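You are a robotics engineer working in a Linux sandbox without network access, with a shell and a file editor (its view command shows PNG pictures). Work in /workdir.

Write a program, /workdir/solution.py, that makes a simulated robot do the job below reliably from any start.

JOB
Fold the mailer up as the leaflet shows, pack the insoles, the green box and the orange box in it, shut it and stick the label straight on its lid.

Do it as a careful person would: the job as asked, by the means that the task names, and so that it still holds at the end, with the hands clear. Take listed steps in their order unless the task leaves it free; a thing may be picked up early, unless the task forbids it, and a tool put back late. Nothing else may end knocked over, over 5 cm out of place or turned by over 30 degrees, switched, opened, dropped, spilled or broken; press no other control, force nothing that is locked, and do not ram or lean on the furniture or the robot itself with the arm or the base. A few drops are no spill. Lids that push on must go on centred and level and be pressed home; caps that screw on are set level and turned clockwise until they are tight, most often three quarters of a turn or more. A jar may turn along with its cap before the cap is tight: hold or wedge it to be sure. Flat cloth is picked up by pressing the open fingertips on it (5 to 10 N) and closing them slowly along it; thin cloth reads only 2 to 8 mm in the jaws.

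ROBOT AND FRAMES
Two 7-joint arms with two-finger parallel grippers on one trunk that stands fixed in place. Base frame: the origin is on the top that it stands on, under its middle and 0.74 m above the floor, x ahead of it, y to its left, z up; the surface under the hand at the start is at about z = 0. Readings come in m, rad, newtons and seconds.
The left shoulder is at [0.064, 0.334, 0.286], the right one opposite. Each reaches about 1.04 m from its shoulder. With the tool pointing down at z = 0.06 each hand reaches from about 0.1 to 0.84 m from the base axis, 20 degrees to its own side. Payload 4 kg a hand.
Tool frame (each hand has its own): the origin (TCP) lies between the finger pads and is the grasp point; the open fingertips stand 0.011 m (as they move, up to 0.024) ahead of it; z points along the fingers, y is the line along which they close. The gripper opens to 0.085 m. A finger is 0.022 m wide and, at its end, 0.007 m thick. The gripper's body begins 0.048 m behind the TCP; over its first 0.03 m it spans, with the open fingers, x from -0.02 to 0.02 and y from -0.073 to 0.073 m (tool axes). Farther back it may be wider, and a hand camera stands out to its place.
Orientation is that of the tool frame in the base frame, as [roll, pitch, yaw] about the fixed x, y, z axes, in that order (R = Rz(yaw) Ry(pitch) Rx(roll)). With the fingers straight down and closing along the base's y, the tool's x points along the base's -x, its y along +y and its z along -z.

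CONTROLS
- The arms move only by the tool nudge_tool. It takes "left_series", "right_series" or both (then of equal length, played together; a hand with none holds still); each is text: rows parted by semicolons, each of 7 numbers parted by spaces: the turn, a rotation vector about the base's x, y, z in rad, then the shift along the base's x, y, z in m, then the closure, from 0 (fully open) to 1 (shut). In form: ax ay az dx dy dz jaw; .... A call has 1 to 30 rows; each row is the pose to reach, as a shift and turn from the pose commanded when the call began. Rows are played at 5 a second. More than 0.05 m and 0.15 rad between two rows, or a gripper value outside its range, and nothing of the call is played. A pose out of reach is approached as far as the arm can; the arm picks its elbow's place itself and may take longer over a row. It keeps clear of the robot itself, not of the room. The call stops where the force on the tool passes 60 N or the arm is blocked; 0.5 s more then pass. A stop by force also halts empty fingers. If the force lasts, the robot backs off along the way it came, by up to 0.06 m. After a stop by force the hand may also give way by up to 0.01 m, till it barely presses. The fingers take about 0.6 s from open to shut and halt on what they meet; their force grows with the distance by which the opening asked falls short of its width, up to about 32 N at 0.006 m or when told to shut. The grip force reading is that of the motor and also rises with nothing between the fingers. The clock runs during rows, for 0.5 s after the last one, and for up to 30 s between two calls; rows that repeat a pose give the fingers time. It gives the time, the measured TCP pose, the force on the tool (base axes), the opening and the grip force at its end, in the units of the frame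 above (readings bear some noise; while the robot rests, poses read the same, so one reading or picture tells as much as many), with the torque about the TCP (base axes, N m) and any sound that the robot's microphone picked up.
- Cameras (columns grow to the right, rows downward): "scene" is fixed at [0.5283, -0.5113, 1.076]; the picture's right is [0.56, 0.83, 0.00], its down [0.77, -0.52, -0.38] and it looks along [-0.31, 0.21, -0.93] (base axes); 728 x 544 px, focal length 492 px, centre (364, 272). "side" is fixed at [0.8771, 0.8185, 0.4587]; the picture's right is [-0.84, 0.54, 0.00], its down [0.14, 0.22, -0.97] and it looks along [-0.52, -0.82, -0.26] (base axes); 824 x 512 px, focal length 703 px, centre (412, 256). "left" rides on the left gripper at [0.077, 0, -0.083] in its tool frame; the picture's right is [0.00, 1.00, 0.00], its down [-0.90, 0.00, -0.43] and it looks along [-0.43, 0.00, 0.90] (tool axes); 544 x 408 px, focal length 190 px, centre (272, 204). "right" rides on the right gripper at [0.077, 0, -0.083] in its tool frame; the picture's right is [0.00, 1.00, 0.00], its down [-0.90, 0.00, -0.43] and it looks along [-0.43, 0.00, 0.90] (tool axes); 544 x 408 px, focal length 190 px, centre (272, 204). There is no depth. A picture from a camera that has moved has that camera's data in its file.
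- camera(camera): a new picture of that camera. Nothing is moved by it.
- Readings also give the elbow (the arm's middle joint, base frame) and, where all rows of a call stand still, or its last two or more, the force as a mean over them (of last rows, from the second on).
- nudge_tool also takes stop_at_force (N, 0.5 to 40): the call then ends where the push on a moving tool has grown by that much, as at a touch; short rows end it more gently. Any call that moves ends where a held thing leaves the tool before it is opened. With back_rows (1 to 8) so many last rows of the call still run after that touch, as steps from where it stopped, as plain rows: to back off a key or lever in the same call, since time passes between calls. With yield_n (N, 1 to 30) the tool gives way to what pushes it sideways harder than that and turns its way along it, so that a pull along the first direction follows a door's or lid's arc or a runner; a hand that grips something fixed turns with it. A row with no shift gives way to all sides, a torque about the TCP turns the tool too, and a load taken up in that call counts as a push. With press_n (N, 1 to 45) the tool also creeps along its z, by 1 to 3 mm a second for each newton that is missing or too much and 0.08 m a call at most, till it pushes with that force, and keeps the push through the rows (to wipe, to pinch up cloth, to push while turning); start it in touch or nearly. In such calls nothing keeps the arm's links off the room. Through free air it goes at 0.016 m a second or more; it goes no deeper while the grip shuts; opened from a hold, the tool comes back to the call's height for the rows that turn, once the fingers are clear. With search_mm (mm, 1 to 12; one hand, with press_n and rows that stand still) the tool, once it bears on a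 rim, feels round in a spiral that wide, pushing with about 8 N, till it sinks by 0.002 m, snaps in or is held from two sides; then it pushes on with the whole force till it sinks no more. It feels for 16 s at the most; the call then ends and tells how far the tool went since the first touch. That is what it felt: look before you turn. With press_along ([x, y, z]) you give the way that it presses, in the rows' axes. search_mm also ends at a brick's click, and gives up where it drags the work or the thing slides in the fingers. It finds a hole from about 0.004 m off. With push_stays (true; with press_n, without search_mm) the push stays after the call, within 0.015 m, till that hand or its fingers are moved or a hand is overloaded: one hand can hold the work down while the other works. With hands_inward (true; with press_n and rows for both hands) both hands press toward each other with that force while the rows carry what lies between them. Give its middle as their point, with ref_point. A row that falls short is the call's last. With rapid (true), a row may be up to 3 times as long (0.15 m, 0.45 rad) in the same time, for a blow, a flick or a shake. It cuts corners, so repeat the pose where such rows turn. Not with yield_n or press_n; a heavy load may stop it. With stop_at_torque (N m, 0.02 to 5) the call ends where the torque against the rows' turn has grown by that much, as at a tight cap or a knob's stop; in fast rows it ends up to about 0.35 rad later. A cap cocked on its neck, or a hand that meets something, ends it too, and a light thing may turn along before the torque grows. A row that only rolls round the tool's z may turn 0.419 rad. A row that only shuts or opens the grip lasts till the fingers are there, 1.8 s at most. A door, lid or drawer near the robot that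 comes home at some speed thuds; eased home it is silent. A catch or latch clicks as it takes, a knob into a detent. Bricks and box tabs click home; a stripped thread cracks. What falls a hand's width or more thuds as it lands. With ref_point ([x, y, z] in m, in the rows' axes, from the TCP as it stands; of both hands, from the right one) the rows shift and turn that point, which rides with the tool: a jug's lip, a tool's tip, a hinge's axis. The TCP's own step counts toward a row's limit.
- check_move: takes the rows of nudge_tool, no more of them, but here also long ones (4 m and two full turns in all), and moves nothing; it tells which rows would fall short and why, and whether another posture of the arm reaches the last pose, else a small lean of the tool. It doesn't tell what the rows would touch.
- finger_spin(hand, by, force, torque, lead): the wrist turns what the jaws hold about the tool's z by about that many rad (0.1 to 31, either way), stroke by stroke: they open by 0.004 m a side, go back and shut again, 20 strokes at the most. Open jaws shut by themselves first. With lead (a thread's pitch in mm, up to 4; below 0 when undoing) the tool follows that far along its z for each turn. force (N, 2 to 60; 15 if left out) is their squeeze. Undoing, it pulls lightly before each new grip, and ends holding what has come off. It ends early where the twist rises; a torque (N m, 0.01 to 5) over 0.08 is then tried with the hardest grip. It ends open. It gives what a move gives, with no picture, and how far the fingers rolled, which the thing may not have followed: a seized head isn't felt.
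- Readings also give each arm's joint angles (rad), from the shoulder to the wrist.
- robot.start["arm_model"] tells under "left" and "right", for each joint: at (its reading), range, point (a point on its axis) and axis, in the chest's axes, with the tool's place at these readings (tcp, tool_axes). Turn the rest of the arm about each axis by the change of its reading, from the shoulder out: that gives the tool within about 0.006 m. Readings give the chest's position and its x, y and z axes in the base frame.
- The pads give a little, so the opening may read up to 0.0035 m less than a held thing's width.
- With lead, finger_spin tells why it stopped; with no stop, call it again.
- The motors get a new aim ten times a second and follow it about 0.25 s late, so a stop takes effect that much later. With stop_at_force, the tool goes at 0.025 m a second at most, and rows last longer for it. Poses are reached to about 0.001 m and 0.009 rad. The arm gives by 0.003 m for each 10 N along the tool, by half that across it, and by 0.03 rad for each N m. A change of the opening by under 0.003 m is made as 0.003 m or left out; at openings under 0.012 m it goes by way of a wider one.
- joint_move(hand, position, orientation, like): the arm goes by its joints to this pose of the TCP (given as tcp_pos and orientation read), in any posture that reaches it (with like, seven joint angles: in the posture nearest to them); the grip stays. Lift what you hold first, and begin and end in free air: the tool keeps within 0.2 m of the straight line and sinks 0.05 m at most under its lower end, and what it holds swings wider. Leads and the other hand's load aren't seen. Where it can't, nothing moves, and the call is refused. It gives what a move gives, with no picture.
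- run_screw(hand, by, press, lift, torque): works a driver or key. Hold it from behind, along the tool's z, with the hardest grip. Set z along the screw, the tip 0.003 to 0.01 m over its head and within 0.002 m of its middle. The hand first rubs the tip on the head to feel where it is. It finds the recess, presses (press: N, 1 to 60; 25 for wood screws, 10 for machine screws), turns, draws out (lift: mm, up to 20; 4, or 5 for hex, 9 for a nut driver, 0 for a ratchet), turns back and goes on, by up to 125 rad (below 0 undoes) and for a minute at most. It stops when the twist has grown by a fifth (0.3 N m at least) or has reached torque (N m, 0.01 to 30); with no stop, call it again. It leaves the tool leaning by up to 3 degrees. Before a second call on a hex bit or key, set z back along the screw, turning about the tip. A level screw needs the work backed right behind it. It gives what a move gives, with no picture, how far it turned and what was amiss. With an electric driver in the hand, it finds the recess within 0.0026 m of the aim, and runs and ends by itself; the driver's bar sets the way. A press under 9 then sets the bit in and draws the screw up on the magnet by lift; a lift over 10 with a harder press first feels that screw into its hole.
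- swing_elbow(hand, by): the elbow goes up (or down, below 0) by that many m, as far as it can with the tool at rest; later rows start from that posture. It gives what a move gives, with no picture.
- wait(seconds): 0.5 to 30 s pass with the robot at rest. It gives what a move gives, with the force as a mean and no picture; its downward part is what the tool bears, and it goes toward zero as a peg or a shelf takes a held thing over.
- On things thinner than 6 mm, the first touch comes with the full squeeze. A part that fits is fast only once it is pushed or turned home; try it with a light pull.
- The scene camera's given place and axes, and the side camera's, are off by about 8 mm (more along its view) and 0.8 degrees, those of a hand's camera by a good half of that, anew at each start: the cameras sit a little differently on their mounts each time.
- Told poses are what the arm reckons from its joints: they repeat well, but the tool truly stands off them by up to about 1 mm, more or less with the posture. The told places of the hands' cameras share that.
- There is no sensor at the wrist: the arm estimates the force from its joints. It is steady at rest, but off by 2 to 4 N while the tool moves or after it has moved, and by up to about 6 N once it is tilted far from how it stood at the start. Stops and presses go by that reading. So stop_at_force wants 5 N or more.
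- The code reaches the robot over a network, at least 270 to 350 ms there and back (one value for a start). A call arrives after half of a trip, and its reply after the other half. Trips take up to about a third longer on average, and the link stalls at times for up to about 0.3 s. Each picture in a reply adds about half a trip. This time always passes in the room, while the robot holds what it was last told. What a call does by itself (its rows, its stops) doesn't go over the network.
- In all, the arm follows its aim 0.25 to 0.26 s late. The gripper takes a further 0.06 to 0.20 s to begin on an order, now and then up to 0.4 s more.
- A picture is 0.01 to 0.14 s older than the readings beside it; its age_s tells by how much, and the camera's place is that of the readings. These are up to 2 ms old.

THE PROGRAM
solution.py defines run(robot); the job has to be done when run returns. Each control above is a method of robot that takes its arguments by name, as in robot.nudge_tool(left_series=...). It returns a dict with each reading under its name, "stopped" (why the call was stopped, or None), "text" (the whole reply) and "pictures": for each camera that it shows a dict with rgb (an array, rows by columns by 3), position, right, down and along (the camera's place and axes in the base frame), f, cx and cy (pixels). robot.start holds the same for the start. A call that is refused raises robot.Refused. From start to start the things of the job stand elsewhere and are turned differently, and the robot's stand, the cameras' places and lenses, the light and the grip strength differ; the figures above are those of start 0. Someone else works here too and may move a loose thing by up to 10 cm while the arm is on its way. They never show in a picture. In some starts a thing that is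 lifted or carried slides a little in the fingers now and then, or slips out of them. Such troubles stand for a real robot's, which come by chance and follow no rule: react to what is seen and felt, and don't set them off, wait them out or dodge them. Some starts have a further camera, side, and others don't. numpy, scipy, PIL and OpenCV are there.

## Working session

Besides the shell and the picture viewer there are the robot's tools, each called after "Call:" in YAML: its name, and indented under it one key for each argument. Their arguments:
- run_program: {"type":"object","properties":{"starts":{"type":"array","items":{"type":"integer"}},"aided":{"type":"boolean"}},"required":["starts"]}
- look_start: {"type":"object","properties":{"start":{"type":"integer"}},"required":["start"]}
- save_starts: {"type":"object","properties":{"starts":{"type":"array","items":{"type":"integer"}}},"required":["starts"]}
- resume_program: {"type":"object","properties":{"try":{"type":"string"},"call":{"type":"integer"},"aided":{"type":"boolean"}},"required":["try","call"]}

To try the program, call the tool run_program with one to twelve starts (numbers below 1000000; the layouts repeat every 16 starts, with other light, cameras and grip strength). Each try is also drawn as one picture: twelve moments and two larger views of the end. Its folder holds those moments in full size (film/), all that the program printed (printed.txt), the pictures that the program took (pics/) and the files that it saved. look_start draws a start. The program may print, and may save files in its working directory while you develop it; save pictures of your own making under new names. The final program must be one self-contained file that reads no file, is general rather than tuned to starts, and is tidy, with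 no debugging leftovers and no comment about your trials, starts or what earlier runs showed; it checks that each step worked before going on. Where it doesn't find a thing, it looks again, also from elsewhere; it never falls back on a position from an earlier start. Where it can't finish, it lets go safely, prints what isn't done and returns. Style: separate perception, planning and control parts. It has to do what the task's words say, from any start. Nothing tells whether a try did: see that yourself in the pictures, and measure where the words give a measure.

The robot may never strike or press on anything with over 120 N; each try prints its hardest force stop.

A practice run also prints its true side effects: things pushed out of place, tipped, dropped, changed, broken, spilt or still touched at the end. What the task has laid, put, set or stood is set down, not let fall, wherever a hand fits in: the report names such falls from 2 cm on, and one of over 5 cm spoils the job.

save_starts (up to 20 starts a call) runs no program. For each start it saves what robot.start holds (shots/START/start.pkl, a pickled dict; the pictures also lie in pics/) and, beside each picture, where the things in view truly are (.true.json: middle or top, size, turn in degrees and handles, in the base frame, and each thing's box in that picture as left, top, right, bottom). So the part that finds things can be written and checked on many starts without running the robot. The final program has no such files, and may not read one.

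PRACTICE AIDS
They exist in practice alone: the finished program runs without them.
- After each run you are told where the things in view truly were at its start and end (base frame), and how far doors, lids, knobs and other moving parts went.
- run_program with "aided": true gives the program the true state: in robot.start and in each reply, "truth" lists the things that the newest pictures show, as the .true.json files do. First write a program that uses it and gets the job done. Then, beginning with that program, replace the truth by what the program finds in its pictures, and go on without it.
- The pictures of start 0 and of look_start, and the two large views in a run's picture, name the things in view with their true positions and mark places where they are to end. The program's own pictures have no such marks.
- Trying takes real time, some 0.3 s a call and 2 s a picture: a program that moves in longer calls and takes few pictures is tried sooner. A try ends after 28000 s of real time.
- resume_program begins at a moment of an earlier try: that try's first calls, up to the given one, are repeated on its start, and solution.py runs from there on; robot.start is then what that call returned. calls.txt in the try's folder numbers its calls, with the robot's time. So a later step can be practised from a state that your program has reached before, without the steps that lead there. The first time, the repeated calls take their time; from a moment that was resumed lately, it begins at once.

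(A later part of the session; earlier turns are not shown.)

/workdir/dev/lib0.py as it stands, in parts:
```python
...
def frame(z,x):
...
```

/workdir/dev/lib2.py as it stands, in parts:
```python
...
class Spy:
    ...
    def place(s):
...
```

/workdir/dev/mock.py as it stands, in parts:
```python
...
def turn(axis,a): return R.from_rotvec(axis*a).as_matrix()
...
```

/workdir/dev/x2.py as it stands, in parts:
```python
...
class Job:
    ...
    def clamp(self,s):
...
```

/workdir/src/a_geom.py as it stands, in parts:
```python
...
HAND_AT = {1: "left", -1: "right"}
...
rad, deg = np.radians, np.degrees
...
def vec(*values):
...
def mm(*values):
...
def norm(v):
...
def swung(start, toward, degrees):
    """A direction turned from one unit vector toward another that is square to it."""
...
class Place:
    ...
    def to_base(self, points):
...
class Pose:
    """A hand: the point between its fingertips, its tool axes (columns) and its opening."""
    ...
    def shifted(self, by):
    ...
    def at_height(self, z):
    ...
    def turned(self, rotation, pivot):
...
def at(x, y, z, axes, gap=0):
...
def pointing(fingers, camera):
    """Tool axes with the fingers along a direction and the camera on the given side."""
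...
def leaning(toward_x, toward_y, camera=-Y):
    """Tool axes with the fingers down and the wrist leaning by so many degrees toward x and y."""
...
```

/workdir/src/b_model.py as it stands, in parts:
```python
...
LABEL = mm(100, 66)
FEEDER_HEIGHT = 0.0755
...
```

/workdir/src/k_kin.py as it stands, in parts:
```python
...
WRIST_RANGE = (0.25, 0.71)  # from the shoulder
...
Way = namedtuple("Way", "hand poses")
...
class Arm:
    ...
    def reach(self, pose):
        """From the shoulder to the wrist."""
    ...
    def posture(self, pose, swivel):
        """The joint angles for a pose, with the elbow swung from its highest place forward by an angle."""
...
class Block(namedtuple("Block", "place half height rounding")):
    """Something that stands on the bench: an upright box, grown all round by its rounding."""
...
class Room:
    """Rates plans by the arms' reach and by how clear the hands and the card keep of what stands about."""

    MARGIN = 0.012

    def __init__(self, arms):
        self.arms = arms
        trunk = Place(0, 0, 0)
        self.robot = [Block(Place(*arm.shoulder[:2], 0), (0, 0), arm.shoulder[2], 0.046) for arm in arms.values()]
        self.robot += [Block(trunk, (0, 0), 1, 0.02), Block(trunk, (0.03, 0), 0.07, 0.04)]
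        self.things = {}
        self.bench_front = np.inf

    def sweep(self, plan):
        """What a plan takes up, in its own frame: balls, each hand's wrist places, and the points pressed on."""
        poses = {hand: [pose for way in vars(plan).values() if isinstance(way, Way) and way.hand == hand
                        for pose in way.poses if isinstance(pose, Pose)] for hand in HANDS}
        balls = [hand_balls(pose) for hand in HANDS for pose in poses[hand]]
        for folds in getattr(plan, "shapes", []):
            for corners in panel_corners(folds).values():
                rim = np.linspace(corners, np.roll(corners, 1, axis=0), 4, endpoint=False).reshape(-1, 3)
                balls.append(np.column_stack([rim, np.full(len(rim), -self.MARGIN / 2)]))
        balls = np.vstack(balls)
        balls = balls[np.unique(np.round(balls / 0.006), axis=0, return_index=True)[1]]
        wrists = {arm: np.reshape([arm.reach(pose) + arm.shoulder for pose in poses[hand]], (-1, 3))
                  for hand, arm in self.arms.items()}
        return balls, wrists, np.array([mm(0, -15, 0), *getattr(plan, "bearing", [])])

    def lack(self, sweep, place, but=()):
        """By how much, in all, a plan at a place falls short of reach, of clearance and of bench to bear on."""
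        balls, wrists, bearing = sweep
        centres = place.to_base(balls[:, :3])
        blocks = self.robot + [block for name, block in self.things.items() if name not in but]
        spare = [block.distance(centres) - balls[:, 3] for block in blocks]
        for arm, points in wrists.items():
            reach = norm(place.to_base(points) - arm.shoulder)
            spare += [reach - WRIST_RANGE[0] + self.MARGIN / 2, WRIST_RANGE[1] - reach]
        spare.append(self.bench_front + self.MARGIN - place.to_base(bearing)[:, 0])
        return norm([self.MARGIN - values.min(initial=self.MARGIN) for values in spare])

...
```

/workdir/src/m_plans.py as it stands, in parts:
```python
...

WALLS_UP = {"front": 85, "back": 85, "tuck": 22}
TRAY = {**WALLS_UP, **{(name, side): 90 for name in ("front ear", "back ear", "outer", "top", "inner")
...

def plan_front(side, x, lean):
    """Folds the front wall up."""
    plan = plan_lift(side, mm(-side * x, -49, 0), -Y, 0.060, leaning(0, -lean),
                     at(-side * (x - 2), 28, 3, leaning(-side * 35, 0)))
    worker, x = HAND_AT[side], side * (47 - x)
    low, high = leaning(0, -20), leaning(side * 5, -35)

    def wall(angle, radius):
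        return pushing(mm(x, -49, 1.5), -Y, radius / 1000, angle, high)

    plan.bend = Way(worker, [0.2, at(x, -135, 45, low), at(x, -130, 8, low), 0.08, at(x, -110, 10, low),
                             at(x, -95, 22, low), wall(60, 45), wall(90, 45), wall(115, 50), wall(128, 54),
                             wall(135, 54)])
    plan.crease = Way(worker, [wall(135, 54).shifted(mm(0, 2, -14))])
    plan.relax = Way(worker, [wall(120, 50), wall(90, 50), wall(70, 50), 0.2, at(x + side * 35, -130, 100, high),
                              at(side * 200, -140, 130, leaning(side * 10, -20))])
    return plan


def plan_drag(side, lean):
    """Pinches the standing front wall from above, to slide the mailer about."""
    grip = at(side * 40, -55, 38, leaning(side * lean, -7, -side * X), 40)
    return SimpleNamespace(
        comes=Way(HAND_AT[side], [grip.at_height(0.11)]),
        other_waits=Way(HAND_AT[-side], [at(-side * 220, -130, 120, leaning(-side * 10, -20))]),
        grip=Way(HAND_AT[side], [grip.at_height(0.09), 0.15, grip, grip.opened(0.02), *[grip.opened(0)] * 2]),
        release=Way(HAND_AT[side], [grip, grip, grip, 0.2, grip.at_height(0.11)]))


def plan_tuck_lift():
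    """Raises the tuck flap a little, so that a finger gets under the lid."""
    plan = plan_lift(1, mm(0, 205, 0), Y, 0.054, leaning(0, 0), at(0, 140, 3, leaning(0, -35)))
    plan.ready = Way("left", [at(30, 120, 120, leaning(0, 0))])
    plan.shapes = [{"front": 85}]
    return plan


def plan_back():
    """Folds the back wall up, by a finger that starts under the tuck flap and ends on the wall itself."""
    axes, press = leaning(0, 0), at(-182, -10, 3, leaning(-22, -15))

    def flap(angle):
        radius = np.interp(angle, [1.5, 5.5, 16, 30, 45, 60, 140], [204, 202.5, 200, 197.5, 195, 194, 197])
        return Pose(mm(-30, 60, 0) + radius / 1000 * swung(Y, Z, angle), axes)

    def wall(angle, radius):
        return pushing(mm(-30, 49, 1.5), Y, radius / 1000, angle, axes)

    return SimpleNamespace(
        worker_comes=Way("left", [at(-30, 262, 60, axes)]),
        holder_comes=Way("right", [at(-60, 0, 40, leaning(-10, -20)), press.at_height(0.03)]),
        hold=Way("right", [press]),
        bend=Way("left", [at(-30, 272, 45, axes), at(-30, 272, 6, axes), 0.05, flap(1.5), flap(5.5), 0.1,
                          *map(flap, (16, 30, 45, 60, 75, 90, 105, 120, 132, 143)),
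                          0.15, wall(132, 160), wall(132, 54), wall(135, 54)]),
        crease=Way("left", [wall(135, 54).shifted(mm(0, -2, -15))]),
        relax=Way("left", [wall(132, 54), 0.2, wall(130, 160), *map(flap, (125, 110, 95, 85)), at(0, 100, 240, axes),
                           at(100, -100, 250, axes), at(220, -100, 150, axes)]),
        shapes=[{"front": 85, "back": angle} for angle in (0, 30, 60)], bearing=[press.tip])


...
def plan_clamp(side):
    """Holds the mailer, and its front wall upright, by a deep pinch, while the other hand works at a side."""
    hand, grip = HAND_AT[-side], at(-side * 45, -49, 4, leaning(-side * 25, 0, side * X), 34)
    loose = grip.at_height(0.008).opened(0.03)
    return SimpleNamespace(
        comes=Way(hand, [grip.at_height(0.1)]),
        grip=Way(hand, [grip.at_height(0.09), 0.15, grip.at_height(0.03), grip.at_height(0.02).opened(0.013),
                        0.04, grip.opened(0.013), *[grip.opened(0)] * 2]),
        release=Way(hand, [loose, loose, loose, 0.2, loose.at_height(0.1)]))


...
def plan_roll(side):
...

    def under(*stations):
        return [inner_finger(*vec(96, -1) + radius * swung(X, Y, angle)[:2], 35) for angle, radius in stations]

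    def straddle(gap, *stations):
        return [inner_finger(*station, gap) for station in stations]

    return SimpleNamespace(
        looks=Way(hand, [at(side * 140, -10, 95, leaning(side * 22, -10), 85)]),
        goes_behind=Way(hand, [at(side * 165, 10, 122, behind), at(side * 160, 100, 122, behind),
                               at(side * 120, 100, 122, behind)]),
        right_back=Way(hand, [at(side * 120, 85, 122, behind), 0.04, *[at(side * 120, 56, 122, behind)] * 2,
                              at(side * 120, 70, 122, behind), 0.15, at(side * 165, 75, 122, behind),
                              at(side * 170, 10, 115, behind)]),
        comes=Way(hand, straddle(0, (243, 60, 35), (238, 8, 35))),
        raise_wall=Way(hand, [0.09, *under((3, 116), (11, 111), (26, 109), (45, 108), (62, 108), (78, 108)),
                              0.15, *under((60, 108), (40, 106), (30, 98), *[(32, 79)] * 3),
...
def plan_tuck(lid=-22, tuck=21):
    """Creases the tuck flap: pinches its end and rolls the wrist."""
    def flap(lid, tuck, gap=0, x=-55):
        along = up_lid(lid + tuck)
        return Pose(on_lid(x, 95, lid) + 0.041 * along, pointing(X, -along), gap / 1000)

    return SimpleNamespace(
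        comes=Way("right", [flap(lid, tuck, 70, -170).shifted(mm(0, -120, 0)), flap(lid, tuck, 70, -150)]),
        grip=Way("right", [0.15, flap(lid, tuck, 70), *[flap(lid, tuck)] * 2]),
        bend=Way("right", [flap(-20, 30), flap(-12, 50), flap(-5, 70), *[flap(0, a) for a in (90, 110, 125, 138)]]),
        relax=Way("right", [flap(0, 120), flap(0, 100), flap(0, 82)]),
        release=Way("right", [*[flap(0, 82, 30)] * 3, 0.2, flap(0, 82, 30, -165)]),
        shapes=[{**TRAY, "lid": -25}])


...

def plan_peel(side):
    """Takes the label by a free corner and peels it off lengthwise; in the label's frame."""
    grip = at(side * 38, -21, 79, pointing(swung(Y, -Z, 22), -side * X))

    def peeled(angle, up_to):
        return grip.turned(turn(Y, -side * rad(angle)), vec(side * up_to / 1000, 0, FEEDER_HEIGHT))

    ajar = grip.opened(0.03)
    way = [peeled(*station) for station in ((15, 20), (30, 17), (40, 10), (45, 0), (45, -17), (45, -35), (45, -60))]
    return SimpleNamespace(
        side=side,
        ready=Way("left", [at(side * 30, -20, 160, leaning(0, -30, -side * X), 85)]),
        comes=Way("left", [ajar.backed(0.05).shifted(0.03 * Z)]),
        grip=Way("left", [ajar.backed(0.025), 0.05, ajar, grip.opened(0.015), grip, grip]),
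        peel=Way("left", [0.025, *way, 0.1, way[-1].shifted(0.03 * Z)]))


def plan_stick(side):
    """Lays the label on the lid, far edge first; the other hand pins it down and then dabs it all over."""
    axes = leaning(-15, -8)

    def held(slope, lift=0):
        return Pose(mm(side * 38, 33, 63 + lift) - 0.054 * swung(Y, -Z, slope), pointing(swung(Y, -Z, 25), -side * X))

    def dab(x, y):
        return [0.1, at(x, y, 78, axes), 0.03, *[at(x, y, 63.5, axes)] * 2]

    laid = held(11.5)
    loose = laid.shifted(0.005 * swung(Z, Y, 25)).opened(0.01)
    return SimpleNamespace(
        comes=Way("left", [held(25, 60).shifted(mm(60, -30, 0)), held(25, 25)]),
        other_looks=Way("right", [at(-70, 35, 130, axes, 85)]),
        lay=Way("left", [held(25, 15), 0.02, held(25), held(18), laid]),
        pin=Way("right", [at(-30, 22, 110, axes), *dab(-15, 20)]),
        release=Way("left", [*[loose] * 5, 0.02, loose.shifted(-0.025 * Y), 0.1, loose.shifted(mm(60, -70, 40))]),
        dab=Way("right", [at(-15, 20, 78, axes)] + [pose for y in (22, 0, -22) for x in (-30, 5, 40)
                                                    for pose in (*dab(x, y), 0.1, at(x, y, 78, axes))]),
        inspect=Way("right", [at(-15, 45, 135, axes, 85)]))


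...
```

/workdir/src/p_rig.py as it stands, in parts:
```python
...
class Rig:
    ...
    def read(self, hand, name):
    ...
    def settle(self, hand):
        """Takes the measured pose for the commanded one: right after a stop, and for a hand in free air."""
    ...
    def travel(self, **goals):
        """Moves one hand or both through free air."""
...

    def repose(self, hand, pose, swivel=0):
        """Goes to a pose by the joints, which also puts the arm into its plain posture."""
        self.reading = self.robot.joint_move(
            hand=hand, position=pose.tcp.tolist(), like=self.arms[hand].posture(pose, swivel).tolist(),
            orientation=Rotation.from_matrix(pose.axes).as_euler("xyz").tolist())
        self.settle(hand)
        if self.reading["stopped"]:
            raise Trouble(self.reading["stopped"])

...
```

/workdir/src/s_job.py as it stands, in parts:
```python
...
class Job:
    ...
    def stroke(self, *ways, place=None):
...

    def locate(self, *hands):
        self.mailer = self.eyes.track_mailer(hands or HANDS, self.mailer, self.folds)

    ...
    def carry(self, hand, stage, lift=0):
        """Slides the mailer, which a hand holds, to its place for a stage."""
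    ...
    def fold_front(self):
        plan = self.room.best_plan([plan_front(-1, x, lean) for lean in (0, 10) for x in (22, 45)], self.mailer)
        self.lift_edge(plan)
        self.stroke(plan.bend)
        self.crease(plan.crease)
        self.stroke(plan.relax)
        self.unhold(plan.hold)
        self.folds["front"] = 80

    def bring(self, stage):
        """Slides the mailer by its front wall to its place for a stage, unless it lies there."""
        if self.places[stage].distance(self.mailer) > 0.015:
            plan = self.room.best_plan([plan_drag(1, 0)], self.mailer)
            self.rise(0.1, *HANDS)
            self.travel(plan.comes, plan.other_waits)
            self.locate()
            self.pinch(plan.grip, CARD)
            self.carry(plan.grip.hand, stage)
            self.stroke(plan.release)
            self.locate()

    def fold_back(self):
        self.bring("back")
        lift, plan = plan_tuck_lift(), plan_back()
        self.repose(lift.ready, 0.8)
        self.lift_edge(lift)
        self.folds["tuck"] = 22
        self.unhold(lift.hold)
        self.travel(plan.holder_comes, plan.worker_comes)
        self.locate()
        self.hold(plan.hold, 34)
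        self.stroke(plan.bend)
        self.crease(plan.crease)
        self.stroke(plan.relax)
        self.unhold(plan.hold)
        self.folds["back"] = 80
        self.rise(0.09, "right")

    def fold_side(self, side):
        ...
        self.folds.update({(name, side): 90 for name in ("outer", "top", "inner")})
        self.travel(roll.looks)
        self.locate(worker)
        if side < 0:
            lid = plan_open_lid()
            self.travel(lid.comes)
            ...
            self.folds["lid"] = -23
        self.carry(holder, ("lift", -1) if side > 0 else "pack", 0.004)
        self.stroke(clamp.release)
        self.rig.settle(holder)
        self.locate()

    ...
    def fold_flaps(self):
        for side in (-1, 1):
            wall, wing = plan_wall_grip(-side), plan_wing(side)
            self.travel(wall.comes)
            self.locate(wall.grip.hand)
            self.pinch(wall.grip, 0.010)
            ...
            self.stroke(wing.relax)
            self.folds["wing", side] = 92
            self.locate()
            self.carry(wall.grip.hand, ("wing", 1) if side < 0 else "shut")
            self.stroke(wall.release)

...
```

```bash
cd /workdir && ls runs/047_start0; for r in 044 045 046 047 048 049 050 051 054; do grep -h '^DO=' runs/${r}_start0/*.py 2>/dev/null| cut -c1-400; done; JV=left python3 dev/mock.py 0 2>&1 | grep -v CLOSE | awk '{k=$1; if(k!=p && p!="") print l; p=k; l=$0} END{print l}' | cut -c1-90 | grep -v "hold\|rock\|crease"
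```

```text
calls.txt
film
film.png
log.jsonl
pics
printed.txt
solution.py
states.pkl
DO="j.travel(left=[at(200,-20,150,leaning(20,-10,-Y))]); j.unclamp(1,Place(0.255,-0.12,rad(103))); j.lift_side(-1); j.clamp(-1); j.ears(-1); j.roll(-1)"
DO="open_lid(j); j.travel(right=[at(-220,0,130,leaning(0,-15,-Y))]); j.unclamp(-1); j.travel(left=[at(230,-70,150,leaning(15,0,-X))]); pack(j,\"insoles\",-0.048,0.003,8); pack(j,\"green box\",0,0.019); pack(j,\"orange box\",0,0.035)"
DO="j.unclamp(-1,Place(0.255,-0.17,rad(90))); j.travel(left=[at(230,-70,150,leaning(15,-10,-Y))]); pack(j,\"insoles\",-0.048,0.043,9); pack(j,\"green box\",0,0.059); pack(j,\"orange box\",0,0.052); j.travel(right=[at(-200,-80,150,leaning(-30,-10,-Y))]); steady(j,1); tuck(j); wing(j,-1); j.unhold(\"left\"); steady(j,-1); wing(j,1); shut(j)"
DO="pack(j,\"insoles\",-0.018,0.051,14); pack(j,\"green box\",0,0.059); pack(j,\"orange box\",0,0.052); j.travel(right=[at(-200,-80,150,leaning(-30,-10,-Y))]); steady(j,1); tuck(j); wing(j,-1); j.unhold(\"left\"); steady(j,-1); wing(j,1); shut(j)"
DO="wall(j,1,Place(0.255,-0.15,rad(112))); tuck(j); wing(j,-1); carry(j,1,Place(0.255,-0.18,rad(88))); unwall(j,1); steady(j,-1); wing(j,1); shut(j)"
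DO="j.travel(left=[at(170,-60,120,leaning(20,-35,-Y))]); wall(j,-1); wing(j,1); unwall(j,-1); steady(j,-1); shut(j)"
DO="steady(j,-1); shut(j)"
DO="label0(j); label1(j)"
DO="j.travel(left=[at(200,-90,170,leaning(60,-40,-Y))]); carry(j,-1,Place(0.25,-0.15,rad(108))); unwall(j,-1); steady(j,-1); shut(j); peel(j); stick(j)"
lift_edge:worker_comes [ 0.94  0.77 -0.43  2.14 -0.37 -0.34 -0.88]
rise [ 1.    0.56 -0.34  2.1  -0.46 -0.11 -0.86]
bring:comes [ 0.84  0.81 -0.5   1.32  0.27  1.12  0.14]
bring:grip [ 0.85  0.91 -0.47  1.39  0.3   0.97  0.13]
carry [ 0.68  0.9  -0.5   1.42  0.34  0.98  0.35]
bring:release [ 0.67  0.8  -0.54  1.36  0.3   1.14  0.37]
lift_edge:worker_comes [ 1.14  0.99 -0.97  1.66  0.94  1.03 -2.43]
lift_edge:lift [ 1.05  0.97 -0.99  1.67  0.93  1.04 -2.34]
lift_edge:leave [ 1.07  0.94 -1.02  1.64  0.89  1.09 -2.34]
fold_back:bend [ 0.72  1.09 -1.02  1.39  0.95  1.19 -1.84]
fold_back:relax [-0.05  0.8  -1.29  1.77  0.82  1.24 -1.45]
lift_edge:worker_comes [ 0.13  0.84 -1.07  2.18  1.09  0.83 -1.91]
lift_edge:lift [ 0.21  0.86 -1.1   2.06  1.02  0.92 -1.89]
lift_edge:leave [ 0.13  0.8  -1.17  2.07  0.95  0.95 -1.83]
fold_side:clamp.comes [-0.1   0.98 -1.31  2.06  0.98  0.71 -1.63]
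fold_side:roll.looks [ 0.68  0.5   0.    2.08 -0.78  0.59  0.03]
fold_side:ear.comes [ 0.12  0.68 -0.38  2.46 -1.5   0.6   1.21]
fold_side:ear.bend [ 0.58  0.82 -0.18  1.98 -1.06  0.6   0.39]
fold_side:ear.relax [ 0.26  0.73 -0.19  2.13 -1.06  0.7   0.69]
fold_side:ear.comes [ 0.05  0.76 -0.33  2.26 -1.7   0.54  1.4 ]
fold_side:ear.bend [ 0.5   0.75 -0.41  2.14 -2.22  0.15  1.47]
fold_side:ear.relax [ 0.3   0.64 -0.3   2.46 -2.14  0.48  1.64]
fold_side:roll.goes_behind [ 0.58  0.41 -0.37  2.12 -0.54  0.62 -0.41]
fold_side:roll.right_back [ 0.37  0.48 -0.3   2.02 -0.46  0.76 -0.22]
fold_side:roll.looks [ 0.44  0.53 -0.33  2.07 -0.51  0.49 -0.22]
fold_side:roll.comes [-0.33  0.96 -0.78  2.38 -0.67  0.02  0.53]
fold_side:roll.raise_wall [ 0.18  0.7  -0.68  2.16 -0.87  0.2   0.23]
fold_side:roll.curl [ 1.18  0.86  0.25  1.41 -0.21  1.19 -0.89]
fold_side:roll.pinch [ 1.18  0.86  0.25  1.42 -0.21  1.18 -0.89]
fold_side:roll.release [ 1.08  0.6   0.2   1.61 -0.28  1.07 -0.74]
fold_side:roll.looks [ 0.61  0.5  -0.09  2.08 -0.72  0.56 -0.03]
lift_edge:worker_comes [ 0.48  1.   -0.81  1.87 -1.34 -0.22  0.38]
rise [ 0.41  0.9  -0.96  1.83 -1.9  -0.33  0.9 ]
fold_side:clamp.comes [ 0.09  0.83 -1.27  2.17 -1.7  -0.66  2.22]
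FLIPPED left
fold_side:clamp.grip [ 0.42  0.82 -0.68  2.25 -0.93 -0.34  1.47]
carry [ 0.62  0.77 -0.4   2.06 -1.01 -0.01  1.68]
fold_side:clamp.release [ 0.96  0.49  0.08  2.02 -0.85  0.39  1.39]
fold_flaps:wall.comes [ 1.05  0.93  0.6   1.33 -0.78  1.62 -0.34]
fold_flaps:wall.grip [ 1.09  0.99  0.57  1.45 -0.83  1.47 -0.28]
carry [ 1.12  0.88  0.6   1.77 -1.01  1.28 -0.34]
JOINT right fold_flaps:tuck.comes j 6 -0.19 j6 0.79
carry [ 1.09  1.03  0.56  1.33 -0.81  1.52 -0.31]
fold_flaps:wall.release [ 1.08  0.97  0.58  1.29 -0.78  1.61 -0.35]
fold_flaps:wing.comes [ 0.31  1.04  0.24  2.27 -1.33  1.51  1.68]
fold_flaps:wing.bend [ 0.58  1.02  0.07  2.19 -1.68  1.41  1.53]
fold_flaps:wing.relax [ 0.33  1.02  0.22  2.18 -1.35  1.52  1.55]
shut:catch [ 0.94  0.67 -0.52  1.6   0.58  1.04 -0.43]
shut:guide [ 0.34  1.08 -0.86  1.42  0.18  1.08  0.22]
shut:press_home [ 0.76  0.78 -0.55  1.62  0.5   0.89 -0.25]
shut:leave [ 0.73  0.69 -0.6   1.56  0.43  1.03 -0.2 ]
stick_label [ 0.48  0.43 -0.7   1.75  0.31  1.07 -0.03]
stick_label:peel.comes [ 0.42  1.09  0.01  1.3  -0.12  1.93  1.49]
stick_label:peel.grip [ 0.43  1.11  0.    1.48 -0.13  1.73  1.5 ]
JOINT left stick_label:peel.peel j 6 0.0 j6 1.75
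stick_label:peel.peel [ 0.77  1.04  0.24  1.39 -0.14  2.04  0.87]
JOINT left stick_label:comes j 6 0.01 j6 1.66
stick_label:comes [ 0.65  1.09  0.06  1.28 -0.86  1.66  1.  ]
stick_label:lay [ 0.65  1.17  0.06  1.26 -0.85  1.64  1.04]
stick_label:release [ 0.52  1.08  0.1   1.28 -0.76  1.77  1.09]
mock ok, t 472
```

```bash
cd /workdir && cat > dev/ed.py <<'E'
def sub(name,*pairs):
    import glob
    p=name if '/' in name else glob.glob(f'/workdir/src/{name}_*.py')[0]; s=open(p).read()
    for a,b in zip(pairs[::2],pairs[1::2]):
        if '...<' in a:
            a0,a1=a.split('...<'); i=s.index(a0); j=s.index(a1,i+len(a0)) if a1 else len(s); s=s[:i]+b+s[j:]
        else:
            assert a in s,('missing',a); s=s.replace(a,b)
    open(p,'w').write(s)
E
PYTHONPATH=dev python3 - <<'E'
from ed import sub
sub('m','at(side * 140, -10, 95, leaning(side * 22, -10), 85)','at(side * 150, -10, 95, leaning(side * 25, -10), 85)',
'def plan_drag(side, lean):','''def aside(side):
    """Where a hand waits, clear of the mailer and with it in view."""
    return Way(HAND_AT[side], [at(side * 210, -80, 150, leaning(side * 20, -15), 85)])


def plan_drag(side, lean):''',
'''        other_waits=Way(HAND_AT[-side], [at(-side * 220, -130, 120, leaning(-side * 10, -20))]),\n''','',
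'''    grip = at(side * 38, -21, 79, pointing(swung(Y, -Z, 22), -side * X))
''','''    level = label_grip(side)
    grip = level.turned(turn(level.axes[:, 0], side * rad(22)), level.tip).at_height(FEEDER_HEIGHT + 0.0035)
''',
'def plan_peel(side):','''def label_grip(side):
    """How the fingers hold the free label, in its frame."""
    fingers = swung(Y, -side * X, 25)
    return at(side * 39, -23, 0, pointing(fingers, -side * X))


def plan_peel(side):''',
'    def held(slope, lift=0):...<    def dab','''    grip = label_grip(side)
    sloping = turn(Y, side * rad(6)) @ turn(X, -rad(28)) @ grip.axes

    def held(slope, lift=0):
        far_edge = vec(grip.tip[0], LABEL[1] / 2, 0)
        return Pose(far_edge + mm(0, 0, 63 + lift) - norm(far_edge - grip.tip) * swung(Y, -Z, slope), sloping)

''','held(25','held(28','laid.shifted(0.005 * swung(Z, Y, 25))','laid.shifted(0.005 * sloping[:, 1] * np.sign(sloping[2, 1]))',
'loose.shifted(-0.025 * Y)','loose.shifted(mm(side * 10, -25, 0))')
sub('s','plan.other_waits','aside(-1)',
'    def locate(self','''    def step_aside(self, side):
        way = aside(side)
        self.travel(way)
        if self.rig.twisted(way.hand):
            self.repose(way)

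    def locate(self''',
'''        self.carry(holder, ("lift", -1) if side > 0 else "pack", 0.004)
        self.stroke(clamp.release)
        self.rig.settle(holder)
''','''        self.step_aside(side)
        self.carry(holder, ("lift", -1) if side > 0 else "pack", 0.004)
        self.stroke(clamp.release)
        self.step_aside(-side)
''',
'''            self.travel(wall.comes)
''','''            self.step_aside(side)
            self.travel(wall.comes)
''',
'''            self.folds["wing", side] = 92
''','''            self.folds["wing", side] = 92
            self.step_aside(side)
''')
sub('p','    def repose(self','''    def twisted(self, hand):
        plain = self.arms[hand].posture(self.aim[hand], 0)
        return np.abs(self.read(hand, "joint angles") - plain).max() > 0.6

    def repose(self''')
E
python3 dev/b.py stub; for n in 1 3 4 5 6 7 9 11 15; do echo "-- $n"; python3 dev/mock.py $n 2>&1 | grep -v "lift 0.008\|mock ok" | cut -c1-100 | uniq | head; done
```

```text
CLOSE lift_edge:lift 0.008 0.011
mock ok, t 498
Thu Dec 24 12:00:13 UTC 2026
-- 1
POLE left hold:hold 0.051
POLE left unhold:hold 0.07
JOINT right fold_flaps:tuck.comes j 6 -0.08 j6 1.32
-- 3
JOINT right carry j 7 -0.04 j6 0.23
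JOINT right fold_flaps:tuck.comes j 6 -0.07 j6 1.31
-- 4
-- 5
REACH right bring:comes 0.23 0.26
JOINT right bring:comes j 4 -0.03 j6 0.96
JOINT right fold_flaps:tuck.comes j 6 -0.11 j6 1.33
-- 6
JOINT right fold_side:clamp.grip j 7 -0.13 j6 0.3
JOINT right carry j 7 -0.07 j6 0.28
JOINT right fold_flaps:tuck.comes j 6 -0.09 j6 1.32
-- 7
JOINT right carry j 7 -0.05 j6 0.24
JOINT right carry j 7 0.02 j6 0.24
JOINT right fold_flaps:tuck.comes j 6 -0.08 j6 1.32
-- 9
POLE left lift_edge:worker_comes 0.025
POLE left hold:hold 0.014
POLE left unhold:hold 0.023
POLE left rise 0.042
JOINT right fold_side:clamp.grip j 7 -0.08 j6 0.28
JOINT right carry j 7 -0.14 j6 0.28
JOINT right carry j 7 -0.09 j6 0.25
JOINT right fold_flaps:tuck.comes j 6 -0.11 j6 1.33
-- 11
POLE left lift_edge:worker_comes 0.015
POLE left hold:hold 0.003
POLE left unhold:hold 0.01
POLE left rise 0.038
JOINT right fold_side:clamp.grip j 7 -0.08 j6 0.28
JOINT right carry j 7 -0.02 j6 0.28
-- 15
JOINT right fold_flaps:tuck.comes j 6 -0.11 j6 1.33
```

```bash
cd /workdir && PYTHONPATH=dev python3 - <<'E'
from ed import sub
sub('m','def plan_front(side, x, lean):\n    """Folds the front wall up."""','''def plans_front():
    return [plan_front(side, x, lean, holder_lean)
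            for lean, x, side, holder_lean in itertools.product((0, 10), (22, 45), (-1, 1), (0, 12))]


def plan_front(side, x, lean, holder_lean):\n    """Folds the front wall up."""''','leaning(-side * 35, 0)))','leaning(-side * 35, -holder_lean)))',
''', 100, high),
                              at(side * 200, -140, 130, leaning(side * 10, -20))])''',', 100, high)])',
'[flap(lid, tuck, 70, -170).shifted(mm(0, -120, 0)), flap(lid, tuck, 70, -150)]','[flap(lid, tuck, 85, -160)]',
'[0.15, flap(lid, tuck, 70), ','[0.15, flap(lid, tuck, 70, -145), flap(lid, tuck, 70), ')
sub('k','Block(trunk, (0, 0), 1, 0.02)','Block(trunk, (0, 0), 1, 0.04)')
sub('s','[plan_front(-1, x, lean) for lean in (0, 10) for x in (22, 45)]','plans_front()',
'            self.travel(plan.comes, aside(-1))\n','            self.travel(aside(-1), place=self.places[stage])\n            self.travel(plan.comes)\n')
E
python3 dev/b.py stub; for n in 1 3 5 9 11; do echo "-- $n"; python3 dev/mock.py $n 2>&1 | grep -v "lift 0.008\|mock ok" | cut -c1-100 | uniq | head; done; JV=right python3 dev/mock.py 9 2>&1 | grep "clamp\|carry" | head -8;  python3 dev/pl.py 3 6 7 9 11
```

```text
CLOSE lift_edge:lift 0.008 0.011
mock ok, t 498
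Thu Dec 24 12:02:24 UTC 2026
-- 1
CLOSE lift_edge:lift 0.002 0.009
CLOSE lift_edge:leave 0.01 0.009
-- 3
JOINT right carry j 7 -0.04 j6 0.23
-- 5
-- 9
POLE left lift_edge:worker_comes 0.025
POLE left hold:hold 0.014
POLE left unhold:hold 0.023
POLE left rise 0.042
JOINT right fold_side:clamp.grip j 7 -0.08 j6 0.28
JOINT right carry j 7 -0.14 j6 0.28
JOINT right carry j 7 -0.09 j6 0.25
-- 11
CLOSE lift_edge:lift 0.002 0.009
CLOSE lift_edge:leave 0.01 0.009
JOINT right fold_side:clamp.grip j 7 -0.08 j6 0.28
JOINT right carry j 7 -0.02 j6 0.28
fold_side:clamp.comes [-0.89  0.57 -1.1   2.38  0.2   0.39  1.19]
JOINT right fold_side:clamp.grip j 7 -0.08 j6 0.28
fold_side:clamp.grip [-0.27  0.67 -0.26  2.48 -1.57  0.28  3.13]
JOINT right carry j 7 -0.14 j6 0.28
carry [-0.26  0.67 -0.23  2.48 -1.75  0.29  3.19]
JOINT right carry j 7 -0.09 j6 0.25
carry [-0.04  0.68 -0.24  2.38 -1.15  0.31  2.78]
fold_side:clamp.release [ 0.14  0.35  0.01  2.32 -0.76  0.66  2.31]
3  280,-160, 90| 280,-162, 86| 255,-120,103| 255,-120,103| 255,-160, 92| 255,-150,112| 255,-180, 80| 250,-150,108 7s
6  290,-162, 82!3:1| 290,-162, 82!0:1| 255,-120,103| 255,-120,103| 255,-160, 92| 255,-150,112| 255,-180, 88| 250,-150,108 7s
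7  280,-160, 90| 296,-220, 85| 255,-120,103| 255,-120,103| 255,-160, 92| 255,-150,112| 255,-180, 75!2:1| 250,-150,108 8s
9  282,-160, 85| 306,-159, 78!1:2| 255,-120,103| 255,-120,103| 255,-160, 92| 255,-150,112| 255,-180, 67| 250,-150,108 7s
11  282,-160, 85| 290,-170, 89!1:1| 255,-120,103| 255,-120,103| 255,-160, 92| 255,-150,112| 262,-198, 88!2:2| 250,-150,108 7s
```

```bash
cd /workdir && PYTHONPATH=dev python3 - <<'E'
from ed import sub
sub('m','''    return [plan_front(side, x, lean, holder_lean)
            for lean, x, side, holder_lean in itertools.product((0, 10), (22, 45), (-1, 1), (0, 12))]''','''    """The ways to fold the front wall, the better ones first."""
    return [plan_front(side, x, lean, holder_lean)
            for lean, holder_lean, x, side in itertools.product((0, 10), (0, 8, 16), (22, 45), (-1, 1))]''',
'leaning(-side * 35, -holder_lean)','leaning(-side * (35 + 0.6 * holder_lean), -holder_lean)',
'leaning(-side * 25, 0, side * X), 34','leaning(-side * 25, 0, -X), 34',
'    plan.shapes = [{"front": 85}]\n','    plan.shapes, plan.swivel = [{"front": 85}], AROUND_TRUNK\n',
'for angle in (0, 30, 60)], bearing=[press.tip]','for angle in (0, 30, 60)], bearing=[press.tip], swivel=AROUND_TRUNK',
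'WALLS_UP = ','AROUND_TRUNK = 0.8  # how far an elbow swings forward to let its hand work behind the mailer\nWALLS_UP = ')
sub('k','        wrists = {arm: np.reshape...<        return balls','''        wrists = {arm: np.reshape([arm.reach(pose) + arm.shoulder for pose in poses[hand]], (-1, 3))
                  for hand, arm in self.arms.items()}
        bearing = np.array([mm(0, -15, 0), *getattr(plan, "bearing", [])])
''','return balls, wrists, np.array([mm(0, -15, 0), *getattr(plan, "bearing", [])])','return balls, wrists, bearing, hasattr(plan, "swivel")',
'balls, wrists, bearing = sweep','balls, wrists, bearing, swivelled = sweep',
'            reach = norm(place.to_base...<        spare.append(self.bench','''            reach = place.to_base(points) - arm.shoulder
            spare += [norm(reach) - WRIST_RANGE[0] + self.MARGIN / 2, WRIST_RANGE[1] - norm(reach)]
            if not swivelled:
                share = np.clip(-(reach[:, :2] @ arm.shoulder[:2]) / norm(reach[:, :2]) ** 2, 0, 1)
                spare.append(norm(arm.shoulder[:2] + share[:, None] * reach[:, :2]) - self.ARM_TO_TRUNK)
''','    MARGIN = 0.012\n','    MARGIN = 0.012\n    ARM_TO_TRUNK = 0.07\n','Block(trunk, (0, 0), 1, 0.04)','Block(trunk, (0, 0), 1, 0.02)')
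sub('s','self.repose(lift.ready, 0.8)','self.repose(lift.ready, lift.swivel)')
E
python3 dev/b.py stub; for n in 1 3 6 9 11; do echo "-- $n"; python3 dev/mock.py $n 2>&1 | grep -v "lift 0.008\|mock ok" | cut -c1-100 | uniq | head; done
```

```text
CLOSE lift_edge:lift 0.008 0.011
mock ok, t 498
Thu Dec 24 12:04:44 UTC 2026
-- 1
CLOSE lift_edge:lift 0.006 0.006
CLOSE lift_edge:leave 0.012 0.006
-- 3
-- 6
-- 9
-- 11
```

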